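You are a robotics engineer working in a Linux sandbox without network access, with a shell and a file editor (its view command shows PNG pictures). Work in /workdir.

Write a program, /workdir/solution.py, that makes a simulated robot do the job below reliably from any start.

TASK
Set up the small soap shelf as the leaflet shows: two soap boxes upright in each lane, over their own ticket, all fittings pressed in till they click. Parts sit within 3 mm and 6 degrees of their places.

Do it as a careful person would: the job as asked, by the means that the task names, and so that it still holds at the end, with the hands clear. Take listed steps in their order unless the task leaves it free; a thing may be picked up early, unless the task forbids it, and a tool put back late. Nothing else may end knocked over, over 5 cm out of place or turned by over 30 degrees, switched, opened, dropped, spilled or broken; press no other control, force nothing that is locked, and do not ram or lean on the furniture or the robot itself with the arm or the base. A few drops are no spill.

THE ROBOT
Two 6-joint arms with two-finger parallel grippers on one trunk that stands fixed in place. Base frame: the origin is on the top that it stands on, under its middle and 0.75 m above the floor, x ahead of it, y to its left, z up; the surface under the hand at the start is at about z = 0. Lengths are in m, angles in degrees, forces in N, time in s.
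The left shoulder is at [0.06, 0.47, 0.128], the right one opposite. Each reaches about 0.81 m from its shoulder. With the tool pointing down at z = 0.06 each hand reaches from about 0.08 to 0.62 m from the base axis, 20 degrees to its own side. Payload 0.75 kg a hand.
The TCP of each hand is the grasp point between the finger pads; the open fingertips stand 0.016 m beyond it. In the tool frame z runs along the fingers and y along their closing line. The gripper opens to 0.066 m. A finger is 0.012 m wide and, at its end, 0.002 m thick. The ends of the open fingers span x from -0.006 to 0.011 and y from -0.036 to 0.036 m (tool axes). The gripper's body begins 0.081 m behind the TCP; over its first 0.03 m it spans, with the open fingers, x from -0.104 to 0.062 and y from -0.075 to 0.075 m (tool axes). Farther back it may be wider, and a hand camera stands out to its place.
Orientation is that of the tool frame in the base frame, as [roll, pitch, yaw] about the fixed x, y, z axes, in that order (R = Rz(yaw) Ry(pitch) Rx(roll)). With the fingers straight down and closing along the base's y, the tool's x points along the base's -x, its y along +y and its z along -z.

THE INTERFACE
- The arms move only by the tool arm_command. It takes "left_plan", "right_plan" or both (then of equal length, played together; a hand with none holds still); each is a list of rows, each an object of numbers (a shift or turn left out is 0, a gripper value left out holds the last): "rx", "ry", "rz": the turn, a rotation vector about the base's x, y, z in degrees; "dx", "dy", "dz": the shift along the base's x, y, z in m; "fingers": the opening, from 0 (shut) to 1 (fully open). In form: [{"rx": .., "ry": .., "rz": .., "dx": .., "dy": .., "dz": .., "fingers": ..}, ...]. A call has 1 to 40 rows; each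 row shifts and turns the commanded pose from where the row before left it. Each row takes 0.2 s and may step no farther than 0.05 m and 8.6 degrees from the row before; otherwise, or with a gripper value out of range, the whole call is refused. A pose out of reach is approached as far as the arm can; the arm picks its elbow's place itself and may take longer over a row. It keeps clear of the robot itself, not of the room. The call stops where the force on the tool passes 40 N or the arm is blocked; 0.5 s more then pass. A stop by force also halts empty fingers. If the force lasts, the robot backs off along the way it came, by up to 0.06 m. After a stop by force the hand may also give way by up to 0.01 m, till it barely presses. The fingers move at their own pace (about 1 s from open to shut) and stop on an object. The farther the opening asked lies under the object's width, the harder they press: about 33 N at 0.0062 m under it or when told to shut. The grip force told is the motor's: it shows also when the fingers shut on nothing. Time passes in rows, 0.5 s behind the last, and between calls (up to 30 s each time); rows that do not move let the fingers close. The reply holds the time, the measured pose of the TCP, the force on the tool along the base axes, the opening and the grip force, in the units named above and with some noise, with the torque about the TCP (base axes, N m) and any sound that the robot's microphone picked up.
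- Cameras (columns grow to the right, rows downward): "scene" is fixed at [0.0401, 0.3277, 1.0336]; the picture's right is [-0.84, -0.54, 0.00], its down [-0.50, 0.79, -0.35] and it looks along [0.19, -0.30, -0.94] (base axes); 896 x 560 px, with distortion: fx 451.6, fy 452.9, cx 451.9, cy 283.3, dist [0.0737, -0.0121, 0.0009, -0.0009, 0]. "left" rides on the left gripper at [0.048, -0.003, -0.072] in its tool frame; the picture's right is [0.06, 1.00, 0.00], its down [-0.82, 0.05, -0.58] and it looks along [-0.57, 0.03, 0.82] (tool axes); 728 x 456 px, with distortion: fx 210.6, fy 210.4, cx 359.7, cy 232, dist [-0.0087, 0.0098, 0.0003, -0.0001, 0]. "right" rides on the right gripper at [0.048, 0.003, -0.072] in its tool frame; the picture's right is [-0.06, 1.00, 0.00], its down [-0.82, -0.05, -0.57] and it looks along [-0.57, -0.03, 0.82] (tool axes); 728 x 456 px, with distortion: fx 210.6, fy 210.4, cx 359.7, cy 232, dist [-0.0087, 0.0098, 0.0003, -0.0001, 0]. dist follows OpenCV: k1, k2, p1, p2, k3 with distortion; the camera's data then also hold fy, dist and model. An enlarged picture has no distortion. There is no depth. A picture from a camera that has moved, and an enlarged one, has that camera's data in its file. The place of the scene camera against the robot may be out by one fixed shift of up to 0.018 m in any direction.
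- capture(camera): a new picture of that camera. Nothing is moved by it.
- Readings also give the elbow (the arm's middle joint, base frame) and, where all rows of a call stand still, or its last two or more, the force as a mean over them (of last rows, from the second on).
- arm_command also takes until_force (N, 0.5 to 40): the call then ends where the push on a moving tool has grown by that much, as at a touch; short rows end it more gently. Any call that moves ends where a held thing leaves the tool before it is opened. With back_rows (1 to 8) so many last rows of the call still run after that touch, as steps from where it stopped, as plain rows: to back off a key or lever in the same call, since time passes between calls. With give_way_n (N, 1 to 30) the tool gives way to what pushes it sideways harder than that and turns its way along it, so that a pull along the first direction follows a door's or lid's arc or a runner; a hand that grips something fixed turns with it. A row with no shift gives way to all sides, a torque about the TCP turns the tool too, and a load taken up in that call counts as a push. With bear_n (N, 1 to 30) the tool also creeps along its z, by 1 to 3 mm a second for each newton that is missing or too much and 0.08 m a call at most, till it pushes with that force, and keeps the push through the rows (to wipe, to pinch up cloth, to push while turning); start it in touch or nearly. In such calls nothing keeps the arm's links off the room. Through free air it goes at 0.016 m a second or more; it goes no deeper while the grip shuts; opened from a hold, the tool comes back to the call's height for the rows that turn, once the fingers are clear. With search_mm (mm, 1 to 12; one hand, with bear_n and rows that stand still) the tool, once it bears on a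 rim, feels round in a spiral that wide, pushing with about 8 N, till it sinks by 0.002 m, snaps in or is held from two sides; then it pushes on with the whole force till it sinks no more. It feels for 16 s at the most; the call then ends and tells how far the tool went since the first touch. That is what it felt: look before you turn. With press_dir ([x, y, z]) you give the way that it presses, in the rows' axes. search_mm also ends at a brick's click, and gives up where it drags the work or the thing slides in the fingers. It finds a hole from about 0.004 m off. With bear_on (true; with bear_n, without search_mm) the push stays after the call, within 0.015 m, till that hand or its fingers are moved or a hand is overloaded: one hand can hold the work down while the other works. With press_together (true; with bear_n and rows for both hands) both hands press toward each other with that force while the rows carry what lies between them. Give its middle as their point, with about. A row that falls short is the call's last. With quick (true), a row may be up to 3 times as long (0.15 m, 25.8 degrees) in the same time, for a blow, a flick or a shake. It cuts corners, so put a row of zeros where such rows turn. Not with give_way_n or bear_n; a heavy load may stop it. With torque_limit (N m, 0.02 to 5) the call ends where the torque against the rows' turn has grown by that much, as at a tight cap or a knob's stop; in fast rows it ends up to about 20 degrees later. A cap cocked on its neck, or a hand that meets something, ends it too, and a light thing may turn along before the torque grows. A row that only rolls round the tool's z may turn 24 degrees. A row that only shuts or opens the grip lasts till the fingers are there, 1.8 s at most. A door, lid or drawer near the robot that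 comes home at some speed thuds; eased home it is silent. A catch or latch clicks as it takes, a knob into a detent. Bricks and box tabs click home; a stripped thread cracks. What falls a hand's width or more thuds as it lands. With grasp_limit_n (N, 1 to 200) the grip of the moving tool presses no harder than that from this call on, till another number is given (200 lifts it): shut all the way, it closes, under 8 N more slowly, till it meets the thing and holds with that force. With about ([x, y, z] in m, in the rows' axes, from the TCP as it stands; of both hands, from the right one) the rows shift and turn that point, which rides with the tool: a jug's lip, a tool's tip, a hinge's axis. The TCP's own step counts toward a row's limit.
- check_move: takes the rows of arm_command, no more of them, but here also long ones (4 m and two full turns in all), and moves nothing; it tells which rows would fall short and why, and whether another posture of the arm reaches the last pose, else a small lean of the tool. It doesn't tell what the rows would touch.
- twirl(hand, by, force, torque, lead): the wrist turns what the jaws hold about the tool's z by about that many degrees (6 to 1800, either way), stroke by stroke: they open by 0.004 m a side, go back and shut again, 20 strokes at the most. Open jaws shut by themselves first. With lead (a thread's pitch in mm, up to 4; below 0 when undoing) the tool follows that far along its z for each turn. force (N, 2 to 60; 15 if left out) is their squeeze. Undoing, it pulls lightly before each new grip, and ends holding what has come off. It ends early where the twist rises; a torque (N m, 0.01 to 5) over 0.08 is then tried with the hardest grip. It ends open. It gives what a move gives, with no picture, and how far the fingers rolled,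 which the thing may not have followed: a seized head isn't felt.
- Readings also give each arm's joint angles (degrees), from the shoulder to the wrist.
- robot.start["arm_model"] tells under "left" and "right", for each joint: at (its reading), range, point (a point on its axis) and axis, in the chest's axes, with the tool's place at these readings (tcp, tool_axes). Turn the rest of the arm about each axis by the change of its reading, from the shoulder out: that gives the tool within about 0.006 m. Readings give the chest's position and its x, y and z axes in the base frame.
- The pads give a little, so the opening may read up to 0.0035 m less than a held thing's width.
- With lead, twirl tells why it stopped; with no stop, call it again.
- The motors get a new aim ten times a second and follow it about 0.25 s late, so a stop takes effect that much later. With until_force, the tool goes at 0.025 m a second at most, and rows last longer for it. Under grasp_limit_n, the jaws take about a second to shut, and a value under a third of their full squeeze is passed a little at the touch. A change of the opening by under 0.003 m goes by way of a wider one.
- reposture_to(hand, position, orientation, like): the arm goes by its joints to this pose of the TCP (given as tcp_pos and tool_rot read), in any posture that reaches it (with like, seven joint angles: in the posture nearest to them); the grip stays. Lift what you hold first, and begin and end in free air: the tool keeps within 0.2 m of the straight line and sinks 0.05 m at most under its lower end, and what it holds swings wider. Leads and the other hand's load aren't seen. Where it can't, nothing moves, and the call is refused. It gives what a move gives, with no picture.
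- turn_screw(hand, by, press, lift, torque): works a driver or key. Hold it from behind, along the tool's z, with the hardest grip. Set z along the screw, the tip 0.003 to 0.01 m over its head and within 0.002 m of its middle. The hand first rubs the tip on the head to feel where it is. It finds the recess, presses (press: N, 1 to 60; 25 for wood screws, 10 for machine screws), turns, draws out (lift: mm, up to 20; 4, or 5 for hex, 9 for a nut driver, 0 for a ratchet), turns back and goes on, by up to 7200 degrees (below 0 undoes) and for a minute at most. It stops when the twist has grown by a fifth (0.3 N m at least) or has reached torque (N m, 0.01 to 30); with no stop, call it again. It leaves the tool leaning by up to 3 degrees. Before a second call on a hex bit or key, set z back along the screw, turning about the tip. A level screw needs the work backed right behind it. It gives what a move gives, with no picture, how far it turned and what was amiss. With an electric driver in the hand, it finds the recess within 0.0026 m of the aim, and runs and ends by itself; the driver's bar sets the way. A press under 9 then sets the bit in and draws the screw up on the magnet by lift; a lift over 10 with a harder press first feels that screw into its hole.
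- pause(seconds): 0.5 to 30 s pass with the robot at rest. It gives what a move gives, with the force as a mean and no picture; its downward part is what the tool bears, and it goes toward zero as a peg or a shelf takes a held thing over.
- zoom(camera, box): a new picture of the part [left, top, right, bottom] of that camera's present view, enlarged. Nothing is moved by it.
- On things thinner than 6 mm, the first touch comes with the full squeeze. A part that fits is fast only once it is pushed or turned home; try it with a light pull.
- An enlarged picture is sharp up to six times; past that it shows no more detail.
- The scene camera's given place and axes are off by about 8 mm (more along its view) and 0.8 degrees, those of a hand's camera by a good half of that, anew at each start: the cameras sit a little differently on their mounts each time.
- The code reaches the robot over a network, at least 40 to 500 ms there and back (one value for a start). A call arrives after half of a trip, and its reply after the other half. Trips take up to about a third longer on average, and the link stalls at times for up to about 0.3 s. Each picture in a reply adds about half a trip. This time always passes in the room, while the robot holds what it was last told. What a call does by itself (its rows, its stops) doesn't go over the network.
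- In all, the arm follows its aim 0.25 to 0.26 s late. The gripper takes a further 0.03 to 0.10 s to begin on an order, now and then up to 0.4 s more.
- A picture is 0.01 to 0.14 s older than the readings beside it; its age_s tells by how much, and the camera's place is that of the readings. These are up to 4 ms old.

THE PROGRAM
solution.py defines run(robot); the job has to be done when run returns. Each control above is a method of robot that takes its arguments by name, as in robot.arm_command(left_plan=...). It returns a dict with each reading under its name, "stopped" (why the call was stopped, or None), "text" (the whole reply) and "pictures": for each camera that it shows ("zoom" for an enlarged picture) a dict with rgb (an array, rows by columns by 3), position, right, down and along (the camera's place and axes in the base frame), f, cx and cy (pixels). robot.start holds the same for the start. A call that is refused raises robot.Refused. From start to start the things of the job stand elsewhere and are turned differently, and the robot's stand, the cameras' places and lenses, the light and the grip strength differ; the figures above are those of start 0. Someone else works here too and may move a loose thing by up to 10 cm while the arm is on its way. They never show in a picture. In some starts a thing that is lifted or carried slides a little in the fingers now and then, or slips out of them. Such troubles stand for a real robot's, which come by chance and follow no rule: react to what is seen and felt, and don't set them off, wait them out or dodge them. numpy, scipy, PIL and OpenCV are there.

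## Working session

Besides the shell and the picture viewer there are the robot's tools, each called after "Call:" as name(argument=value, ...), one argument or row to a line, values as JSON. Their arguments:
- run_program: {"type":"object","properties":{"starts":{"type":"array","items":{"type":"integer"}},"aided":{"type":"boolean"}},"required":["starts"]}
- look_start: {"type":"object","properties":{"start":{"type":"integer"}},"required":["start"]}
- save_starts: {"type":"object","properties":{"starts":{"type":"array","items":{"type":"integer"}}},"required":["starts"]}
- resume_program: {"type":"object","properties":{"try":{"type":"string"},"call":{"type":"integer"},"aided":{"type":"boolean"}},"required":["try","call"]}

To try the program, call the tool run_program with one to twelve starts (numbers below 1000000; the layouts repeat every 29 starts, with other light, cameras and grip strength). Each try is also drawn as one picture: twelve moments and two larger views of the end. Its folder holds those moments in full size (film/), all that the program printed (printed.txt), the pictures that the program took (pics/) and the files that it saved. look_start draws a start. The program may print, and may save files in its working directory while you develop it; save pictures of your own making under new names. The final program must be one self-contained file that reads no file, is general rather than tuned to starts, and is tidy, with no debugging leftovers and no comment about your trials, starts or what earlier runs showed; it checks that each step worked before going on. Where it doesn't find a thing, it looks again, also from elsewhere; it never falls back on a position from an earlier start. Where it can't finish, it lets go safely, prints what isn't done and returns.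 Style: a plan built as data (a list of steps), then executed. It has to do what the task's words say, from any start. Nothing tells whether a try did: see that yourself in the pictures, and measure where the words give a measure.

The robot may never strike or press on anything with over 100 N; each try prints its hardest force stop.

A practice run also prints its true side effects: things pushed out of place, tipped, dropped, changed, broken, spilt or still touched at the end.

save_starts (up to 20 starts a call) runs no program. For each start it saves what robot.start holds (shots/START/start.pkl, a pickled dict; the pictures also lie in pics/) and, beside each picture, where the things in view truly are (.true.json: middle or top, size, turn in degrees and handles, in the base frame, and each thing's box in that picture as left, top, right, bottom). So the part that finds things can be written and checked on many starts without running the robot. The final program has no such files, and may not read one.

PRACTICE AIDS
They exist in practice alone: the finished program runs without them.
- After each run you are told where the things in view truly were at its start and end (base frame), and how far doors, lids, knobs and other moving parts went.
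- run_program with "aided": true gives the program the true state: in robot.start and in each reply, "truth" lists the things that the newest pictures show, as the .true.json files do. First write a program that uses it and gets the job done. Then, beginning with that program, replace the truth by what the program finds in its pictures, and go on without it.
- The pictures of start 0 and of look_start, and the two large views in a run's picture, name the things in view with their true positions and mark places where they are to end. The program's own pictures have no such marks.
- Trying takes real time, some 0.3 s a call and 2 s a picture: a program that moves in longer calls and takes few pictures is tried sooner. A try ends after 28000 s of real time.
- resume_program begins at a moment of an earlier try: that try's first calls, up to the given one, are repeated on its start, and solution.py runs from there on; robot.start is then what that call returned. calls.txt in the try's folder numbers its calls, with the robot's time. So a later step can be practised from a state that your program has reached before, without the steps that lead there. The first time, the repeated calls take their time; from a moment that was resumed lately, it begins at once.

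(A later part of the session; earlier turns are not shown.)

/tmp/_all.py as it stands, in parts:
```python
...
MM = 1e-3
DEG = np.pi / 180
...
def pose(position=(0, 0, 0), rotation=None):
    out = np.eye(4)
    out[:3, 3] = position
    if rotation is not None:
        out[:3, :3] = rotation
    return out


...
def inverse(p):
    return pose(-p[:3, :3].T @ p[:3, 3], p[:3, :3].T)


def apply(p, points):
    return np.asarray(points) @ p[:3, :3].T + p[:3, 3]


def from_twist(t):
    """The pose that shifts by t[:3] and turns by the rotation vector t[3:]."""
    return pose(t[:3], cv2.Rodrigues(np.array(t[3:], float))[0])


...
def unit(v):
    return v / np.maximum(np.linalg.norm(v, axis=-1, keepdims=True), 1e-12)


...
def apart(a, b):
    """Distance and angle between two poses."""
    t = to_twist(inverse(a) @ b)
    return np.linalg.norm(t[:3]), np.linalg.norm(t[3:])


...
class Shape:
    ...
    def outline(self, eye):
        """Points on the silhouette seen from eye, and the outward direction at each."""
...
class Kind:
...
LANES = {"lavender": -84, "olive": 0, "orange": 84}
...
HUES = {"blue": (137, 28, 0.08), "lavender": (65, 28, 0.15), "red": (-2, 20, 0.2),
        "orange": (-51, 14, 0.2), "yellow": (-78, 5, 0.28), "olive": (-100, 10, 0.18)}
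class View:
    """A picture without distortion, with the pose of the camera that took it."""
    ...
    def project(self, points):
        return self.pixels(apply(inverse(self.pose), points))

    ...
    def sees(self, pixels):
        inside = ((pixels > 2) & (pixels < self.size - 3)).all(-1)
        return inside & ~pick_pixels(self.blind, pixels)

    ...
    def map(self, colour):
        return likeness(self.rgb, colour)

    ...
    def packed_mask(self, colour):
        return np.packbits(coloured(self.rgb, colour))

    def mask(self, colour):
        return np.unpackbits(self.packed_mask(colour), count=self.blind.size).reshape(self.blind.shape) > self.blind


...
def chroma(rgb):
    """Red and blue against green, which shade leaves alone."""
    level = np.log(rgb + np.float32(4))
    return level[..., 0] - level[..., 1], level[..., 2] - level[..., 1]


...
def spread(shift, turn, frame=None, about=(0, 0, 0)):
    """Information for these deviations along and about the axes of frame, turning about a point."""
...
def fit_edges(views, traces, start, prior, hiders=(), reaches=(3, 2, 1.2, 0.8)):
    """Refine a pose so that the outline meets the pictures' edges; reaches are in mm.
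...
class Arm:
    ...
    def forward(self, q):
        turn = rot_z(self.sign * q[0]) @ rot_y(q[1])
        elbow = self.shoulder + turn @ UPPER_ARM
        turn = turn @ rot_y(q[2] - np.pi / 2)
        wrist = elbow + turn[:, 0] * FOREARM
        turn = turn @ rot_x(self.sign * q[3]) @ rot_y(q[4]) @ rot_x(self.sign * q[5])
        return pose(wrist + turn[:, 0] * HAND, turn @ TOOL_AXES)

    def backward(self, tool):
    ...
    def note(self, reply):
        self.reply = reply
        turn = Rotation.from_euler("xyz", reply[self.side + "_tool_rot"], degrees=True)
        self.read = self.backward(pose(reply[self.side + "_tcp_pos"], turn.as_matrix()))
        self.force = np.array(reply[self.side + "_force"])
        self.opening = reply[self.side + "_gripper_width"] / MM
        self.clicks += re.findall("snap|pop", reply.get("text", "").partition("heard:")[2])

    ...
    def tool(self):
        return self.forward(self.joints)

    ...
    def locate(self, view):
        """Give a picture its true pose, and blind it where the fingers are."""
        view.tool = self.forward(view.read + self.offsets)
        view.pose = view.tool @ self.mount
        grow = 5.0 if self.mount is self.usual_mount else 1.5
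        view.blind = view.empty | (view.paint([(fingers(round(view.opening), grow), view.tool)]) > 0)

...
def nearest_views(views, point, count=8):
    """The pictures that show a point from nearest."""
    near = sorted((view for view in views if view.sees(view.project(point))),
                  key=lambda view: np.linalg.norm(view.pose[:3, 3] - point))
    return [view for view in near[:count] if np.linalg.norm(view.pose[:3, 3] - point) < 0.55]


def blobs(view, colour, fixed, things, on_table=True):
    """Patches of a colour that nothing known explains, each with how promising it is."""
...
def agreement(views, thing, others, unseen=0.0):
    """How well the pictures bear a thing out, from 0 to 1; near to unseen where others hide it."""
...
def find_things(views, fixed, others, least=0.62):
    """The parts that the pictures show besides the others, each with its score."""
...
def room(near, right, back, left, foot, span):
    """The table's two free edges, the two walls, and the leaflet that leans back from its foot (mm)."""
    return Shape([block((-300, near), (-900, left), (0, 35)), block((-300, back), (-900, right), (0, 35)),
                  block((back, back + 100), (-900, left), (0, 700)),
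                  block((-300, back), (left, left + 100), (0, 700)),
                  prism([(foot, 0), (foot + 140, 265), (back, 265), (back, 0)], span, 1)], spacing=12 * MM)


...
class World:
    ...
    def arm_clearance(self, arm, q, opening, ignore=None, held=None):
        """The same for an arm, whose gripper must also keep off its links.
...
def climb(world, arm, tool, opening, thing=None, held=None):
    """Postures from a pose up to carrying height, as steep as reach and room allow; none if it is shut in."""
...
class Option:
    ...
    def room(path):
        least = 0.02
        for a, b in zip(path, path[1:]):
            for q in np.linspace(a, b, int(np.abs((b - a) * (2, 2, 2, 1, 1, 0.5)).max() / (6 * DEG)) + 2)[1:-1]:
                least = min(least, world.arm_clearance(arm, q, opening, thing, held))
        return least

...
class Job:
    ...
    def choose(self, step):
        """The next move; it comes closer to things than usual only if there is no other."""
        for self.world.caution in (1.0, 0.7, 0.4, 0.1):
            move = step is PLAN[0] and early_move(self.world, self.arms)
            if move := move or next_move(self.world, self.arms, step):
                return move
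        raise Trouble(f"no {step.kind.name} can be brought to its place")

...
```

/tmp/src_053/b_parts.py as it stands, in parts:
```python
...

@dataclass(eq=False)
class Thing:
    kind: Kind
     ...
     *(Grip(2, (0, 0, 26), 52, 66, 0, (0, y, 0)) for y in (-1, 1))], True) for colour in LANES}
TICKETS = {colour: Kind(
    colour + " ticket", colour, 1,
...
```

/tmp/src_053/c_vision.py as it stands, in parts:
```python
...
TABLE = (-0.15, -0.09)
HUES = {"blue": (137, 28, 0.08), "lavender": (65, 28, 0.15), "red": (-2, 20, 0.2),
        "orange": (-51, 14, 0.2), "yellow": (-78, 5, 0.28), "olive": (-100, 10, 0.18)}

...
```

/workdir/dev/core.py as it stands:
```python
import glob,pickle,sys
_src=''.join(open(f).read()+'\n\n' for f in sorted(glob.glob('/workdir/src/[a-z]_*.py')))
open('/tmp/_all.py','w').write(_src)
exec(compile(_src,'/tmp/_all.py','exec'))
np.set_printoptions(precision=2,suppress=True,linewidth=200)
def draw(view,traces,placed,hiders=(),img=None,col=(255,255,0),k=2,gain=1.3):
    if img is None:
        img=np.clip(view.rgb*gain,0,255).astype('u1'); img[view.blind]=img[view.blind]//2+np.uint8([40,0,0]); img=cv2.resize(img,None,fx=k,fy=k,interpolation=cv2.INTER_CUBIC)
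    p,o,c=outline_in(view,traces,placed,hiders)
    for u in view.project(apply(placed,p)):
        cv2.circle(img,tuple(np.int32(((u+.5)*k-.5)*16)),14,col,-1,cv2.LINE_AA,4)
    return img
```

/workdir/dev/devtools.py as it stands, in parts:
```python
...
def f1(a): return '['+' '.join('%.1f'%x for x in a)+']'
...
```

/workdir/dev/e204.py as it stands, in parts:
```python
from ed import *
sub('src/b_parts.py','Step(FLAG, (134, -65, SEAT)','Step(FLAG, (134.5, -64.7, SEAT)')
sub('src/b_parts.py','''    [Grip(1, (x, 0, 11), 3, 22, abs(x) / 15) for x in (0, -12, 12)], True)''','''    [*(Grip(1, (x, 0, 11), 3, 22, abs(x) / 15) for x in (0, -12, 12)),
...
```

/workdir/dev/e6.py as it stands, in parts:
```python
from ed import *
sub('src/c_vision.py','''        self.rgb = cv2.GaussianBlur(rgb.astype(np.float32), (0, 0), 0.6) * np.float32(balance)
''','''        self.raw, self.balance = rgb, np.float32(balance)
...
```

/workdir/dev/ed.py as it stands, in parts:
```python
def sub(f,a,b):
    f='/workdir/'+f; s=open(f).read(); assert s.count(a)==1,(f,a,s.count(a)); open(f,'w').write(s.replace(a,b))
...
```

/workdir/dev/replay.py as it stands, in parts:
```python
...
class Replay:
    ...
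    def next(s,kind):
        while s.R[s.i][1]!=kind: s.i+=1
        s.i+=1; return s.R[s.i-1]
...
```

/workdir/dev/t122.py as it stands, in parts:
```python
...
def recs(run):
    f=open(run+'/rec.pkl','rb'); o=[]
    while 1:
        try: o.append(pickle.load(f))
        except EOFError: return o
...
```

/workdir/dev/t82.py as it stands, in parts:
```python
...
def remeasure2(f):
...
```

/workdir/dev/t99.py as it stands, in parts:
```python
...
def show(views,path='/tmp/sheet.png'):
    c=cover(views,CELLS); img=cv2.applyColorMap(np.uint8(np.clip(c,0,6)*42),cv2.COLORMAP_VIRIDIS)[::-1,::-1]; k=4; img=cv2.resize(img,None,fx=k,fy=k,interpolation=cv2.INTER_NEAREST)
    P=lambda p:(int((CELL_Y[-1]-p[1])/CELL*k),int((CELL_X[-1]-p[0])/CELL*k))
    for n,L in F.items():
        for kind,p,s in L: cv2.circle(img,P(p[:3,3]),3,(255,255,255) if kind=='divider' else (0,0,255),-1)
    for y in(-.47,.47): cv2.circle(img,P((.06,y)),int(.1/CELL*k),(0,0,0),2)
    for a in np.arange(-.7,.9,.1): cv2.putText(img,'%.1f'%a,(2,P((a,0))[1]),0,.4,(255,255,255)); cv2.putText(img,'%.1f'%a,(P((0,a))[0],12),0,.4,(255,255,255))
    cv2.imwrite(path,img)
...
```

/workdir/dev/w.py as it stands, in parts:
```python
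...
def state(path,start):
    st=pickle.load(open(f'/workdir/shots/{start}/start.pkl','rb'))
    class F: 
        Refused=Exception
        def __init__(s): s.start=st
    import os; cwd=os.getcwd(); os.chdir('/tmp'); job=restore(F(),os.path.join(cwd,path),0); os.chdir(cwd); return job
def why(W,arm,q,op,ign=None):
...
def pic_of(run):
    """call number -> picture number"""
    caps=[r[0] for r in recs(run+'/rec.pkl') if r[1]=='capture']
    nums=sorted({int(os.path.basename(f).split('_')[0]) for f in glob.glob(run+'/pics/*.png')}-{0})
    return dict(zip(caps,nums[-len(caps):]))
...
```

```bash
cd /workdir/dev; grep -n "def remeasure2" -A22 *.py | head -40; grep -n "def heldview" -A14 *.py | head -20; sed -n 1,227p ../src/a_geometry.py | grep -n "def outline" -A32
```

```text
t82.py:17:def remeasure2(f):
t82.py-18-    d=pickle.load(open(f,'rb')); v=heldview(d); run=os.path.dirname(f); n=int(f.split('held')[-1][:-4])
t82.py-19-    st=max(k for k in (int(s.split('state')[-1][:-4]) for s in glob.glob(run+'/state*.pkl')) if k<=n)
t82.py-20-    S=pickle.load(open(f'{run}/state{st}.pkl','rb')); W=World(); W.base=S['base']; W.things=[Thing(KIND[k],p,ft) for k,p,ft in S['things'] if ft]
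t82.py-21-    K=KIND[d['kind']]; g=[g for g in K.grips if g.axis==d['grip'][0]][0]
t82.py-22-    job=Job.__new__(Job); job.world=W; job.load=Load(None,Thing(K,np.eye(4)),g,d['pose'],[]); out={}
t82.py-23-    DEV.held=lambda view,load,fit: out.update(fit=fit)
t82.py-24-    job.measure_load(v); DEV.truth=d['truth']; DEV.job=job; DEV.tbase=None
t82.py-25-    return d,v,job.load,out['fit']
t82.py-26-t56.remeasure2=remeasure2
t82.py-27-if __name__=='__main__':
t82.py-28-    J=[]
t82.py-29-    for run in sorted(glob.glob('../runs/03[027]_*')+glob.glob('../runs/043_*')):
t82.py-30-        H=sorted(glob.glob(run+'/held*.pkl'),key=lambda f:int(f.split('held')[-1][:-4])); L=open(run+'/log.txt').read().split('\n')
t82.py-31-        I=[i for i,l in enumerate(L) if l.startswith('  held')]
t82.py-32-        if len(I)!=len(H): print('skip',run); continue
t82.py-33-        J+=[(f,nums(L[i+1])) for f,i in zip(H,I) if L[i+1].startswith('  base')]
t82.py-34-    with Pool(2) as p: R=[r for r in p.map(one,J,10) if r]
t82.py-35-    pickle.dump(R,open('/tmp/held_eval2.pkl','wb')); print(len(R))
t56.py:3:def heldview(d):
t56.py-4-    v=View.__new__(View); v.raw=cv2.imdecode(d['rgb'],1); v.balance=np.float32([1,1,1]); v.focal,v.centre=d['focal'],d['centre']; v.size=np.array(v.rgb.shape[1::-1]); v.pose=d['cam']; v.tool=d["tool"]; v.opening=d["opening"]
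t56.py-5-    v.blind=v.empty|(v.paint([(fingers(round(d['opening']),1.5),d['tool'])])>0); return v
t56.py-6-def remeasure(f):
t56.py-7-    d=pickle.load(open(f,'rb')); v=heldview(d); run=os.path.dirname(f); n=int(f.split('held')[-1][:-4])
t56.py-8-    st=max(k for k in (int(s.split('state')[-1][:-4]) for s in glob.glob(run+'/state*.pkl')) if k<=n)
t56.py-9-    S=pickle.load(open(f'{run}/state{st}.pkl','rb')); W=World(); W.base=S['base']; W.things=[Thing(KIND[k],p,ft) for k,p,ft in S['things'] if ft]
t56.py-10-    job=Job.__new__(Job); job.world=W; job.load=Load(None,Thing(KIND[d['kind']],np.eye(4)),None,d['pose'],[]); out={}
t56.py-11-    DEV.held=lambda view,load,fit: out.update(fit=fit)
t56.py-12-    job.measure_load(v); DEV.truth=d['truth']; DEV.job=job; DEV.tbase=None
t56.py-13-    return d,v,job.load,out['fit']
t56.py-14-if __name__=='__main__':
t56.py-15-    for f in sys.argv[1:]:
t56.py-16-        d,v,load,fit=remeasure(f); t=tw(v.tool@d['pose'],fit.pose)
t56.py-17-        if fit.support<.7 or abs(t[4])>4: print(f[8:],d['kind'],f'{fit.support:.2f}',fit.count,f1(t),DEV.true(load.thing,fit.pose),flush=True)
204:    def outline(self, eye):
205-        """Points on the silhouette seen from eye, and the outward direction at each."""
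206-        sight = eye - self.samples[:, :3]
207-        rim = (self.samples[:, 6:9] * sight).sum(1) * (self.samples[:, 9:12] * sight).sum(1) < 0
208-        broadside = np.linalg.norm(np.cross(self.samples[:, 3:6], unit(sight)), axis=1)
209-        rim &= np.arange(len(rim)) * 0.618 % 1 < 1.25 * broadside       # fewer on edges that are seen end-on
210-        point, along, na, nb, rounding = np.split(self.samples[rim], (3, 6, 9, 12), axis=1)
211-        out = unit(np.cross(along, sight[rim]))
212-        out *= np.sign((out * (na + nb)).sum(1))[:, None]
213-        point = point + rounding * (out - (na + nb) / (1 + (na * nb).sum(1))[:, None])
214-        shown = self.entry(eye, point - eye) > 1 - 2.5 * MM / np.linalg.norm(point - eye, axis=1)
215-        keep = shown & np.isinf(self.entry(eye, point + out * 0.9 * MM - eye))
216-        return point[keep], out[keep]
217-
218-
219-def gap(first, second, far=0.03):
220-    """About how far apart two placed shapes are, up to far; negative where they overlap."""
221-    least = far
222-    for (shape, placed), (other, where) in ((first, second), (second, first)):
223-        relative = inverse(where) @ placed
224-        if np.linalg.norm(apply(relative, shape.middle) - other.middle) > shape.radius + other.radius + far:
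225-            break
226-        least = min(least, other.nearest(apply(relative, shape.points), far))
227-    return least
```

```bash
cd /workdir/dev; cat > t131.py <<'E'
from t103 import *
import core,re
def cases():
    for run in sorted(glob.glob('../runs/0[45]*_*')):
        try: L=open(run+'/log.txt').read().split('\n')
        except: continue
        H=sorted(glob.glob(run+'/held*.pkl'),key=lambda f:int(f.split('held')[-1][:-4]))
        I=[i for i,l in enumerate(L) if l.startswith('  held')]
        if len(I)!=len(H): continue
        for f,i in zip(H,I):
            h=max(k for k in range(i) if L[k].startswith('#')) if any(l.startswith('#') for l in L[:i]) else None
            if h is None or 'ticket' not in L[h] or 'final' not in L[h] or any(l.startswith('  held') for l in L[h:i]): continue
            e=next((k for k in range(i,len(L)) if L[k].startswith('#')),len(L)); seg=L[i:e]
            rel=[l for l in seg if 'released' in l]
            if not rel or not any('snap' in l for l in seg): continue
            tot=sum(np.array(l.split('[')[1].split(']')[0].split(),float) for l in seg if l.startswith('  held'))
            r=np.array(rel[0].split('[')[1].split(']')[0].split(),float)
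            yield f,r[2]-tot[2]
old=Kind.traces
def new(self,eye,lim=.35):
    point,out=self.shape.outline(eye)
    if 0<unit(eye-np.array((0,3,31))*MM)@unit(np.array((0,-2,1.)))<lim and eye[1]>0:
        keep=point[:,1]>2*MM; point,out=point[keep],out[keep]
    return [(point,out,self.colour)]
def one(c):
    f,true=c; o=[]
    for tr in(old,new):
        Kind.traces=tr; d,v,load,fit=remeasure2(f); t=tw(v.tool@d['pose'],fit.pose); o.append((fit.support,fit.count,t[1],t[2],t[3]))
    eye=apply(inverse(v.tool@d['pose']),v.pose[:3,3]); g=np.degrees(np.arcsin(unit(eye-np.array((0,3,31))*MM)@unit(np.array((0,-2,1.)))))
    return f[8:-4],d['kind'],d['grip'][0],g,true,o
if __name__=='__main__':
    with Pool(2) as p: R=p.map(one,list(cases()),5)
    for f,k,ax,g,true,o in sorted(R,key=lambda r:r[3]):
        if -8<g<40: print(f,k[:4],ax,'g %.0f true %.1f'%(g,true),' | '.join('%.2f %d y %.1f z %.1f rx %.1f'%x for x in o))
    print(np.round(sorted(r[3] for r in R)))
E
python3 t131.py
```

```text
054_start44/held529 oran 0 g -7 true 0.3 0.99 69 y -1.3 z -1.1 rx -0.2 | 0.99 69 y -1.3 z -1.1 rx -0.2
049_start27/held633 oran 0 g -7 true 0.6 0.99 67 y -1.4 z -1.4 rx -0.6 | 0.99 67 y -1.4 z -1.4 rx -0.6
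043_start47/held552 oran 0 g -7 true 0.5 0.83 59 y -0.9 z -0.7 rx -1.6 | 0.83 59 y -0.9 z -0.7 rx -1.6
043_start47/held514 oliv 0 g -7 true 0.4 0.86 62 y -0.4 z -2.3 rx 0.3 | 0.86 62 y -0.4 z -2.3 rx 0.3
043_start62/held562 lave 0 g -7 true 0.7 1.00 70 y -0.5 z -2.0 rx 0.6 | 1.00 70 y -0.5 z -2.0 rx 0.6
054_start100/held630 lave 0 g -7 true 0.4 0.86 61 y -1.0 z -1.5 rx 0.2 | 0.86 61 y -1.0 z -1.5 rx 0.2
053_start33/held649 lave 0 g -7 true 1.3 0.72 52 y -0.4 z -2.2 rx 0.6 | 0.72 52 y -0.4 z -2.2 rx 0.6
043_start59/held523 lave 0 g -7 true -1.4 0.77 54 y -0.2 z -0.8 rx 0.5 | 0.77 54 y -0.2 z -0.8 rx 0.5
047_start69/held540 lave 0 g -7 true 1.1 0.99 67 y -0.9 z -1.4 rx 0.0 | 0.99 67 y -0.9 z -1.4 rx 0.0
049_start25/held501 lave 0 g -6 true 0.6 1.00 72 y -0.1 z -1.8 rx 1.2 | 1.00 72 y -0.1 z -1.8 rx 1.2
051_start55/held508 lave 0 g -6 true 0.5 0.90 61 y -1.1 z -1.8 rx 0.3 | 0.90 61 y -1.1 z -1.8 rx 0.3
053_start35/held628 oliv 0 g -6 true 5.2 0.82 59 y 0.4 z -2.3 rx 0.4 | 0.82 59 y 0.4 z -2.3 rx 0.4
054_start74/held551 oliv 0 g -6 true 0.6 0.87 60 y -1.9 z -1.5 rx 0.1 | 0.87 60 y -1.9 z -1.5 rx 0.1
051_start56/held583 oran 0 g -6 true 0.8 0.86 61 y -0.4 z -0.7 rx -1.1 | 0.86 61 y -0.4 z -0.7 rx -1.1
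053_start38/held571 oliv 0 g -6 true 0.8 1.00 70 y -1.6 z -1.4 rx 0.2 | 1.00 70 y -1.6 z -1.4 rx 0.2
051_start54/held526 lave 0 g -6 true 0.0 0.93 67 y -0.6 z -1.6 rx 1.8 | 0.93 67 y -0.6 z -1.6 rx 1.8
043_start58/held500 lave 0 g -5 true 0.8 0.96 67 y -0.1 z -2.0 rx 0.7 | 0.96 67 y -0.1 z -2.0 rx 0.7
053_start29/held524 lave 0 g -5 true 0.9 0.99 70 y -0.7 z -1.9 rx 0.9 | 0.99 70 y -0.7 z -1.9 rx 0.9
047_start71/held541 lave 0 g -5 true 0.3 0.81 58 y -0.1 z -2.3 rx 2.0 | 0.81 58 y -0.1 z -2.3 rx 2.0
049_start28/held598 lave 0 g -4 true 1.3 0.86 60 y -0.9 z -2.0 rx 1.2 | 0.86 60 y -0.9 z -2.0 rx 1.2
054_start76/held517 lave 0 g -4 true 1.1 0.76 53 y -0.5 z -2.8 rx 2.0 | 0.76 53 y -0.5 z -2.8 rx 2.0
047_start66/held557 oliv 0 g -4 true 0.1 0.86 60 y -1.8 z -1.7 rx 0.3 | 0.86 60 y -1.8 z -1.7 rx 0.3
049_start20/held552 lave 0 g -4 true 0.1 1.00 68 y 0.2 z -0.8 rx 0.7 | 1.00 68 y 0.2 z -0.8 rx 0.7
054_start98/held530 lave 0 g -4 true 4.9 0.97 73 y -0.2 z -4.8 rx 0.6 | 0.97 73 y -0.2 z -4.8 rx 0.6
054_start76/held585 oran 0 g -4 true 0.7 0.77 53 y -0.0 z -1.0 rx -0.3 | 0.77 53 y -0.0 z -1.0 rx -0.3
054_start76/held537 oliv 0 g -4 true 0.5 1.00 71 y -0.2 z -1.9 rx 0.1 | 1.00 71 y -0.2 z -1.9 rx 0.1
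051_start57/held551 lave 0 g -3 true 5.8 1.00 74 y 0.4 z -4.4 rx 1.6 | 1.00 74 y 0.4 z -4.4 rx 1.6
051_start49/held463 lave 0 g -3 true 0.2 1.00 71 y -0.0 z -1.2 rx 0.7 | 1.00 71 y -0.0 z -1.2 rx 0.7
054_start77/held675 lave 0 g -2 true 0.6 0.77 51 y 0.3 z -1.1 rx 1.7 | 0.77 51 y 0.3 z -1.1 rx 1.7
043_start64/held633 oliv 0 g -2 true 2.1 0.94 66 y -0.9 z -2.1 rx 0.1 | 0.94 66 y -0.9 z -2.1 rx 0.1
053_start37/held566 oliv 0 g 0 true 0.3 1.00 79 y -0.8 z -1.3 rx -0.2 | 1.00 45 y -0.8 z -1.3 rx -0.3
053_start38/held590 oran 0 g 0 true 0.5 0.92 72 y -1.1 z -1.6 rx -0.5 | 0.91 39 y -1.2 z -1.2 rx -0.3
049_start23/held613 oran 0 g 3 true -0.1 0.74 58 y -0.7 z -3.4 rx -0.7 | 0.88 36 y -0.7 z -1.1 rx -0.1
041_start45/held577 oran 0 g 4 true 0.8 0.70 55 y 0.5 z -2.3 rx -0.7 | 0.62 28 y 0.5 z -0.9 rx -0.4
053_start32/held617 oran 0 g 5 true 1.0 0.79 60 y -0.7 z -2.5 rx -0.4 | 0.83 34 y -0.9 z -2.0 rx -0.1
043_start59/held567 oran 0 g 5 true 0.0 0.88 67 y -0.8 z -1.9 rx -0.2 | 0.80 33 y -0.7 z -1.3 rx -0.1
051_start54/held566 oran 0 g 5 true 1.2 0.79 59 y -2.0 z -2.9 rx -0.5 | 0.71 27 y -1.9 z -1.6 rx -0.2
054_start74/held571 oran 0 g 6 true 2.3 0.76 58 y -0.2 z -3.0 rx -0.4 | 0.76 32 y 0.0 z -1.1 rx -0.2
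054_start79/held557 oliv 0 g 6 true 7.0 0.90 71 y -1.4 z -6.4 rx -1.6 | 0.93 39 y -1.3 z -1.4 rx -0.2
053_start30/held551 oran 0 g 7 true -1.3 0.78 58 y -1.1 z -1.7 rx -0.1 | 0.92 36 y -1.1 z -1.6 rx -0.2
049_start25/held540 oran 0 g 7 true 1.2 0.61 48 y -0.9 z -1.8 rx -0.7 | 0.67 30 y -1.0 z -1.1 rx -0.4
043_start61/held615 oran 0 g 8 true 2.7 0.75 56 y -1.0 z -2.9 rx -0.7 | 0.59 23 y -1.0 z -1.6 rx -0.1
051_start50/held596 oliv 0 g 9 true -1.0 0.78 60 y -1.5 z -2.0 rx -0.5 | 0.98 40 y -1.4 z -1.3 rx -0.3
054_start46/held587 oliv 0 g 20 true 0.2 0.78 60 y -2.0 z -4.2 rx -1.2 | 0.78 60 y -2.0 z -4.2 rx -1.2
[-19. -17. -17. -17. -16. -16. -15. -15. -11.  -9.  -7.  -7.  -7.  -7.  -7.  -7.  -7.  -7.  -7.  -6.  -6.  -6.  -6.  -6.  -6.  -6.  -5.  -5.  -5.  -4.  -4.  -4.  -4.  -4.  -4.  -4.  -3.  -3.  -2.
  -2.   0.   0.   3.   4.   5.   5.   5.   6.   6.   7.   7.   8.   9.  20.  53.  54.  54.  55.  56.  57.  57.  57.  57.  57.  57.  58.  58.  58.  58.  58.  58.  58.  59.  59.  59.  59.  59.  59.
  59.  60.  60.  60.  60.  60.  60.  60.  60.  60.  60.  60.  60.  60.  61.  61.  61.  61.  61.  61.  61.  61.  61.  61.  61.  61.  62.  62.  62.  62.  62.  62.  62.  62.  62.  63.  63.  63.  63.
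  63.  63.  64.  65.  65.  65.  65.  66.  66.  66.  66.  67.  68.  69.  69.  71.  72.  72.  72.  73.  73.  73.  74.  74.  74.  74.  79.  79.  80.  81.  82.  82.  83.  83.  83.  84.  86.]
```

```bash
cd /workdir/dev; cat > /tmp/e1.py <<'E'
from ed import *
sub('src/b_parts.py','''@dataclass(eq=False)
class Thing:''','''class Ticket(Kind):
    def traces(self, eye):
        """At a glancing angle from behind, the label mirrors the room and its lower edge does not show."""
        point, out = self.shape.outline(eye)
        glancing = eye[1] > 10 * MM and 0 < unit(eye - (0, 3 * MM, 31 * MM)) @ unit((0, -2, 1)) < 0.45
        shown = point[:, 1] > (2 * MM if glancing else -1)
        return [(point[shown], out[shown], self.colour)]


@dataclass(eq=False)
class Thing:''')
sub('src/b_parts.py','TICKETS = {colour: Kind(','TICKETS = {colour: Ticket(')
E
cp /tmp/e1.py e_tmp.py; python3 e_tmp.py; grep -n "def unit" -A4 ../src/a_geometry.py; cat rec1.py | head -50; cat ../runs/054_start79/calls.txt | sed -n 600,640p | cut -c1-120
```

```text
87:def unit(v):
88-    return v / np.maximum(np.linalg.norm(v, axis=-1, keepdims=True), 1e-12)
89-
90-
91-def shifted(p, shift):
from load import *
import sys
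def recs(p):
    f=open(p,'rb'); out=[]
    while True:
        try: out.append(pickle.load(f))
        except EOFError: return out
def replay(run,start):
    st=pickle.load(open(f'/workdir/shots/{start}/start.pkl','rb'))
    return st,recs(run+'/rec.pkl')
if __name__=='__main__':
    st,R=replay('/workdir/runs/013_start3',3)
    arms=[Arm(Fake(st),s) for s in('left','right')]
    a=arms[1]
    for n,k,kw,r,aims,dt in R:
        if k!='arm_command' or 'right_plan' not in kw: continue
        q0=a.read.copy(); aim0,slack0=aims[1]
        T=a.forward(aim0)
        for row in kw['right_plan']:
            T=pose(T[:3,3]+[row.get(x,0) for x in('dx','dy','dz')],cv2.Rodrigues(np.array([row.get(x,0.) for x in('rx','ry','rz')])*DEG)[0]@T[:3,:3])
        aim1=a.backward(T); a.note(r)
        print(n,len(kw['right_plan']),'daim',(aim1-aim0)/DEG,'dread',(a.read-q0)/DEG,'aim-read',(aim1-a.read)/DEG,'F',r['right_force'],'z %.1f'%(r['right_tcp_pos'][2]*1e3))
600 1124.3 s arm_command
601 1125.7 s arm_command
602 1128.0 s arm_command
603 1131.9 s arm_command
604 1132.1 s capture
605 1133.2 s arm_command
606 1134.1 s arm_command
607 1138.9 s arm_command
608 1139.1 s capture
609 1142.1 s arm_command
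610 1142.3 s capture
611 1148.0 s arm_command
612 1148.2 s capture
613 1151.6 s arm_command
614 1151.8 s capture
615 1168.4 s arm_command
616 1168.7 s capture
617 1172.5 s arm_command
618 1172.7 s capture
619 1176.3 s arm_command
620 1176.5 s capture
621 1181.0 s arm_command
622 1181.2 s capture
623 1196.5 s arm_command
624 1196.7 s capture
625 1197.8 s arm_command
626 1198.7 s arm_command
627 1204.1 s arm_command
628 1204.3 s capture
629 1208.9 s arm_command
630 1209.1 s capture
631 1213.7 s arm_command
632 1213.9 s capture
633 1218.2 s arm_command
634 1218.3 s capture
635 1234.1 s arm_command
636 1234.2 s capture
637 1235.3 s arm_command
638 1236.3 s arm_command
639 1241.1 s arm_command
640 1241.3 s capture
```

```bash
cd /workdir/dev; grep -ln "pic_of" *.py; grep -n "def loadpic\|def getpic\|def pic" -A10 load.py | head -40; cat load.py | head -60; f=$(grep -ln "pic_of(" t*.py | tail -1); cat $f
```

```text
replay.py
t45.py
t49.py
t53.py
t61.py
t69.py
w.py
6:def pic(path):
7-    d=json.load(open(path+'.json')); d['rgb']=np.array(Image.open(path+'.png').convert('RGB')); return d
8-def load(run,n,cal=True):
9-    st=pickle.load(open(f'/workdir/shots/{n}/start.pkl','rb'))
10-    arms=[Arm(Fake(st),s) for s in('left','right')]
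11-    base=None
12-    if cal:
13-        base,c=pickle.load(open(run+'/cal.pkl','rb'))[:2]
14-        for a,cc in zip(arms,c): a.offsets,a.mount,a.gains=cc
15-    views=[]
16-    for f in sorted(glob.glob(run+'/pics/*.json')):
from core import *
import json,os
from PIL import Image
class Fake:
    def __init__(s,start): s.start=start
def pic(path):
    d=json.load(open(path+'.json')); d['rgb']=np.array(Image.open(path+'.png').convert('RGB')); return d
def load(run,n,cal=True):
    st=pickle.load(open(f'/workdir/shots/{n}/start.pkl','rb'))
    arms=[Arm(Fake(st),s) for s in('left','right')]
    base=None
    if cal:
        base,c=pickle.load(open(run+'/cal.pkl','rb'))[:2]
        for a,cc in zip(arms,c): a.offsets,a.mount,a.gains=cc
    views=[]
    for f in sorted(glob.glob(run+'/pics/*.json')):
        b=os.path.basename(f)[:-5]
        if b.startswith('000') or 'scene' in b or 'true' in b: continue
        a=arms[0] if 'left' in b else arms[1]
        v=View(pic(f[:-5]),a.gains if a.gains is not None else (1,1,1)); v.read=a.backward(v.pose@inverse(a.usual_mount)); v.arm=a; v.opening=66; v.name=b; a.locate(v); views.append(v)
    return arms,base,views
def truth(n):
    out={}
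    for c in('scene','left','right'):
        d=json.load(open(f'/workdir/shots/{n}/pics/000_{c}.true.json'))
        for t in d['things']: out[(t['name'],tuple(t['centre']))]=t
    return list(out.values())
from w import *
for run in sys.argv[1:]:
    run='../runs/'+run; job=state(sorted(glob.glob(run+'/state*.pkl'))[0],int(run.split('start')[-1])%29); P=pic_of(run); last={}; out={'left':[],'right':[]}
    for n,k,kw,r,aims,dt in recs(run+'/rec.pkl'):
        if k=='capture':
            side=kw['camera']; a=job.arms[side=='right']; d=json.load(open(f'{run}/pics/{P[n]:03d}_{side}.json'))
            V=pose(d['position'],Rotation.from_matrix(np.array([d[k] for k in('right','down','along')]).T).as_matrix())
            src=r if side+'_tcp_pos' in r else last
            T=pose(src[side+'_tcp_pos'],Rotation.from_euler('xyz',src[side+'_tool_rot'],degrees=True).as_matrix())
            out[side].append(tw(T@a.usual_mount,V)); f=d['f'],d['fy'],d['cx'],d['cy']
        else: last=r
    for s in out: print(run[8:],s,f1(np.median(out[s],0)),f1(np.std(out[s],0)),'cal',f1(tw(job.arms[s=='right'].usual_mount,job.arms[s=='right'].mount)),f1(job.arms[s=='right'].offsets/DEG))
```

```bash
cd /workdir/dev; cat > t132.py <<'E'
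from w import *
def views_of(run,st,a,b):
    job=state(f'{run}/state{st}.pkl',int(run.split('start')[-1])%29); P=pic_of(run); V=[]
    for n,k,kw,r,aims,dt in recs(run+'/rec.pkl'):
        if k=='capture' and a<=n<=b:
            side=kw['camera']; arm=job.arms[side=='right']; v=View(pic(f'{run}/pics/{P[n]:03d}_{side}'),arm.gains)
            told=arm.usual_mount@from_twist(np.median(arm.mounts_told,0)); v.read=arm.backward(v.pose@inverse(told)); v.arm=arm; v.opening=66; arm.locate(v); v.n=n; V.append(v)
    return job,V
if __name__=='__main__':
    job,V=views_of('../runs/054_start79',602,605,622); ims=[]
    at=np.array([404.8,-272.1,7.7])*MM
    for v in V:
        p=np.int32(v.project(at))
        if not v.sees(p): continue
        w=np.s_[max(p[1]-40,0):p[1]+40,max(p[0]-40,0):p[0]+40]
        a=np.uint8(np.clip(v.rgb[w],0,255)); m=np.dstack([v.mask('olive')[w],v.mask('table')[w],v.mask('white')[w]]).astype('u1')*255
        r,b=chroma(v.rgb); c=np.s_[p[1]-3:p[1]+4,p[0]-6:p[0]+7]; print(v.n,v.rgb[c].reshape(-1,3).max(0),np.median(r[c]).round(2),np.median(b[c]).round(2),'table',np.median(r[w]).round(2),np.median(b[w]).round(2))
        ims.append(np.vstack([cv2.resize(x,(200,200),interpolation=0) for x in(a,m)]))
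    cv2.imwrite('/tmp/sheet.png',np.hstack(ims)[:,:,::-1])
E
python3 t132.py
```

```text
608 [170.92 182.35 150.27] -0.07 -0.2 table -0.15 -0.09
610 [164.24 176.   143.76] -0.08 -0.22 table -0.13 -0.08
612 [175.49 186.75 152.91] -0.07 -0.2 table -0.15 -0.1
614 [161.49 172.2  140.65] -0.07 -0.23 table -0.15 -0.1
616 [165.07 176.67 143.87] -0.08 -0.22 table -0.15 -0.1
618 [172.98 184.   151.26] -0.07 -0.21 table -0.15 -0.1
620 [164.97 175.71 144.28] -0.07 -0.19 table -0.15 -0.19
622 [170.34 181.25 148.91] -0.07 -0.2 table -0.15 -0.09
```

View /tmp/sheet.png

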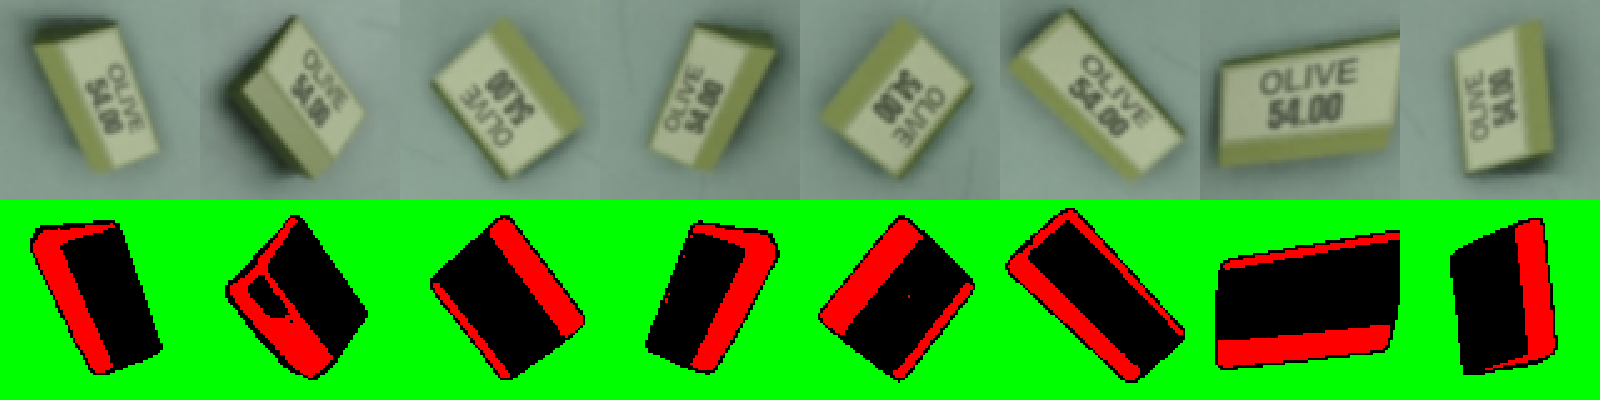

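```bash
cd /workdir/dev; cat > t133.py <<'E'
from t132 import *
from multiprocessing import Pool
import core
def one(run):
    st=min(int(s.split('state')[-1][:-4]) for s in glob.glob(run+'/state*.pkl')); job,V=views_of(run,st,0,st); W=job.world; o=[]
    for H in ({'olive':(-100,10,.18),'orange':(-51,14,.2),'lavender':(65,28,.15)},{'olive':(-100,10,.105),'orange':(-51,14,.16),'lavender':(65,28,.11)}):
        HUES.update(H); View.map.cache_clear(); View.packed_mask.cache_clear(); r=[]
        for t in W.things:
            if t.kind.colour in LANES:
                near=nearest_views(V,t.middle); oth=[x for x in W.things if x is not t]
                f=fit_edges(near[:3],t.kind.traces,t.pose,spread(np.array((8,8,.6))*MM,np.array((.7,.7,8))*DEG),oth)
                r.append((t.kind.name,agreement(near,t,oth),f.support,f.pose))
        o.append((r,[sum(len(list(blobs(v,c,W.fixed,W.things,False))) for v in V) for c in LANES]))
    return run,o
if __name__=='__main__':
    with Pool(2) as p:
        for run,o in p.imap(one,sorted(glob.glob('../runs/054_*'))):
            print(run[8:],o[0][1],o[1][1])
            print('   ',' | '.join('%s %.2f>%.2f %.2f>%.2f d%.1f'%(a[0][:3]+a[0].split()[1][0],a[1],b[1],a[2],b[2],apart(a[3],b[3])[0]/MM) for a,b in sorted(zip(o[0][0],o[1][0]),key=lambda x:x[0][0].split()[::-1])[1::1] if 'tick' in a[0] or 'olive' in a[0]))
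E
time python3 t133.py
```

```text
054_start100 [1, 0, 6] [3, 4, 8]
    olib 0.91>0.93 0.92>0.95 d0.1 | olib 0.88>0.90 0.89>0.92 d0.1 | lavt 0.91>0.94 0.76>0.92 d0.3 | olit 0.75>0.92 0.82>0.92 d0.1 | orat 0.84>0.84 0.62>0.62 d0.0
054_start41 [1, 2, 7] [5, 15, 10]
    olib 0.89>0.94 0.83>0.90 d0.1 | olib 0.88>0.93 0.82>0.92 d0.1 | lavt 0.90>0.92 0.69>0.71 d0.2 | olit 0.93>0.94 1.00>0.99 d0.0 | orat 0.96>0.96 0.95>0.96 d0.0
054_start44 [6, 0, 4] [9, 13, 7]
    olib 0.87>0.88 0.84>0.87 d0.0 | olib 0.86>0.91 0.83>0.79 d0.1 | lavt 0.86>0.88 0.81>0.92 d0.1 | olit 0.93>0.94 0.91>0.93 d0.1 | orat 0.94>0.95 0.87>0.94 d0.0
054_start46 [5, 0, 10] [9, 10, 12]
    olib 0.90>0.90 0.89>0.96 d0.2 | olib 0.90>0.89 0.96>0.97 d0.1 | lavt 0.92>0.93 0.73>0.82 d0.5 | olit 0.89>0.91 0.63>0.69 d0.1 | orat 0.97>0.97 0.93>0.97 d0.0
054_start74 [6, 0, 10] [10, 6, 13]
    olib 0.86>0.93 0.74>0.78 d0.1 | olib 0.85>0.91 0.81>0.83 d0.3 | lavt 0.91>0.93 0.99>0.99 d0.1 | olit 0.84>0.91 0.79>0.82 d0.1 | orat 0.94>0.95 0.96>0.98 d0.0
054_start76 [7, 0, 10] [9, 6, 13]
    olib 0.90>0.93 0.73>0.94 d0.4 | olib 0.89>0.92 0.87>0.87 d0.0 | lavt 0.93>0.94 0.87>0.83 d0.3 | olit 0.81>0.95 0.86>0.90 d0.3 | orat 0.95>0.94 0.96>0.98 d0.1
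054_start77 [3, 0, 10] [7, 6, 11]
    olib 0.91>0.95 0.85>0.96 d0.2 | olib 0.90>0.94 0.70>0.86 d0.1 | lavt 0.89>0.92 0.83>0.88 d0.1 | olit 0.77>0.92 0.87>0.92 d0.4 | orat 0.97>0.97 0.92>0.96 d0.1
054_start79 [9, 0, 9] [16, 9, 15]
    olib 0.90>0.93 0.75>0.85 d0.1 | olib 0.81>0.88 0.76>0.89 d0.3 | lavt 0.91>0.94 0.58>0.68 d0.1 | olit 0.90>0.93 0.93>0.93 d0.0 | orat 0.95>0.96 0.95>0.97 d0.0
054_start80 [4, 0, 9] [7, 4, 12]
    olib 0.92>0.93 0.79>0.86 d0.2 | olib 0.90>0.91 0.82>0.83 d0.0 | lavt 0.93>0.94 0.96>0.97 d0.0 | olit 0.91>0.93 0.85>0.87 d0.1 | orat 0.95>0.96 0.96>0.97 d0.0
054_start94 [4, 0, 11] [7, 7, 11]
    olib 0.94>0.95 0.84>0.97 d0.3 | olib 0.92>0.93 0.77>0.86 d0.5 | lavt 0.93>0.95 0.83>0.85 d0.1 | olit 0.92>0.94 0.78>0.88 d0.2 | orat 0.95>0.96 0.94>0.93 d0.2
054_start97 [5, 0, 8] [6, 3, 10]
    olib 0.91>0.94 0.80>0.91 d0.1 | olib 0.85>0.91 0.81>0.85 d0.0 | lavt 0.94>0.95 0.99>0.99 d0.0 | olit 0.83>0.95 0.75>0.75 d0.2 | orat 0.95>0.96 0.97>0.97 d0.1
054_start98 [4, 1, 9] [4, 17, 12]
    olib 0.91>0.92 0.75>0.82 d0.4 | olib 0.89>0.88 0.82>0.92 d0.5 | lavt 0.88>0.91 0.68>0.81 d0.5 | olit 0.92>0.93 0.95>0.96 d0.0 | orat 0.93>0.94 0.86>0.87 d0.0
real	0m57.744s
user	1m53.015s
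sys	0m0.675s
```

```bash
cd /workdir/dev; cat > e_tmp.py <<'E'
from ed import *
sub('src/c_vision.py','"lavender": (65, 28, 0.15)','"lavender": (65, 28, 0.125)')
sub('src/c_vision.py','"olive": (-100, 10, 0.18)','"olive": (-100, 10, 0.11)')
E
python3 e_tmp.py; cat > t134.py <<'E'
from t132 import *
from multiprocessing import Pool
def one(run):
    st=min(int(s.split('state')[-1][:-4]) for s in glob.glob(run+'/state*.pkl')); job,V=views_of(run,st,0,st); W=job.world; t0=time.time()
    F=find_things(V,W.fixed,[]); o=[]
    for t,s in F.items():
        m=min(W.things,key=lambda x:np.linalg.norm(x.middle-t.middle)); d=np.linalg.norm(m.middle-t.middle)/MM
        if m.kind is not t.kind or d>2 or s<SURE or (apart(m.pose,t.pose)[1]>4*DEG and not t.kind.two_faced): o.append((t.kind.name,m.kind.name,round(d,1),round(s,2),round(apart(m.pose,t.pose)[1]/DEG)))
    return run[8:],len(F),round(time.time()-t0),o
if __name__=='__main__':
    with Pool(2) as p:
        for r in p.imap(one,sorted(glob.glob('../runs/054_*'))): print(*r,flush=True)
    job,V=views_of('../runs/054_start79',602,605,614); W=job.world; oth=[t for t in W.things if t.kind.name!='olive ticket']
    for t,s in find_things(V,W.fixed,oth).items(): print(t.kind.name,f1(t.middle/MM),f1(t.pose[2,:3]),s)
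E
time python3 t134.py
cat > t135.py <<'E'
from w import *
run='../runs/054_start97'; job=state(run+'/state134.pkl',97%29); W=job.world; arm=job.arms[0]
R=recs(run+'/rec.pkl'); arm.note(dict(R[142][3],text=''))
th=min(W.loose,key=lambda t:np.linalg.norm(t.middle-(.565,.277,.02)))
W.caution=1; arm2=arm; m=job.choose(PLAN[3]); print(W.caution,f1(m.way[-1][:3,3]/MM))
held=inverse(m.hold.tool); hand=(2,th,held); tool=m.way[0]@m.hold.tool
up,down=(climb(W,arm,e,*hand) for e in(arm.tool,tool))
print(f1(up[-1]/DEG),f1(down[-1]/DEG),f1(arm.forward(up[-1])[:3,3]/MM))
for q in np.linspace(up[-1],down[-1],12): print(f1(arm.forward(q)[:3,3]/MM),round(W.arm_clearance(arm,q,*hand)/MM),why(W,arm,q,2,th))
print([np.round(s.corners.min(0)/MM).tolist()+np.round(s.corners.max(0)/MM).tolist() for s in W.room.solids])
E
python3 t135.py
```

```text
054_start100 20 30 [('orange ticket', 'orange ticket', np.float64(1.0), np.float64(0.99), 177), ('front fence', 'front fence', np.float64(2.3), np.float64(0.97), 0)]
054_start41 20 33 []
054_start44 20 28 [('olive box', 'olive box', np.float64(2.3), np.float64(0.94), 0), ('divider', 'divider', np.float64(0.6), np.float64(0.86), 0), ('divider', 'divider', np.float64(0.8), np.float64(0.85), 1)]
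054_start46 20 35 []
054_start74 20 35 [('divider', 'divider', np.float64(0.4), np.float64(0.86), 0)]
054_start76 20 30 [('lavender ticket', 'lavender ticket', np.float64(2.1), np.float64(0.96), 3)]
054_start77 20 29 []
054_start79 20 33 []
054_start80 20 35 [('divider', 'divider', np.float64(2.1), np.float64(0.9), 1)]
054_start94 20 31 [('divider', 'divider', np.float64(0.1), np.float64(0.84), 0)]
054_start97 20 31 []
054_start98 20 43 []
olive ticket [404.9 -272.3 8.0] [0.0 -1.0 0.0] 0.8159437751445627
1.0 [140.0 -60.0 0.0]
[19.7 34.3 53.7 2.0 87.3 151.6] [83.6 43.0 38.2 -4.7 100.7 -67.2] [560.8 283.3 153.8]
[560.8 283.3 153.8] 12 []
[540.9 235.1 153.7] -13 []
[516.3 189.1 153.7] 11 []
[487.2 145.7 153.7] 20 []
[453.9 105.4 153.7] 20 []
[416.8 68.5 153.6] 20 []
[376.2 35.4 153.6] 20 []
[332.5 6.4 153.6] 20 []
[286.1 -18.1 153.6] 20 []
[237.5 -37.8 153.6] 20 []
[187.2 -52.7 153.6] 13 []
[135.6 -62.6 153.6] 20 []
[[-300.0, -900.0, 0.0, -40.0, 600.0, 35.0], [-300.0, -900.0, 0.0, 700.0, -630.0, 35.0], [700.0, -900.0, 0.0, 800.0, 600.0, 700.0], [-300.0, 600.0, 0.0, 700.0, 700.0, 700.0], [500.0, -215.0, 0.0, 700.0, 210.0, 265.0]]
real	3m42.585s
user	6m52.882s
sys	0m1.083s
```

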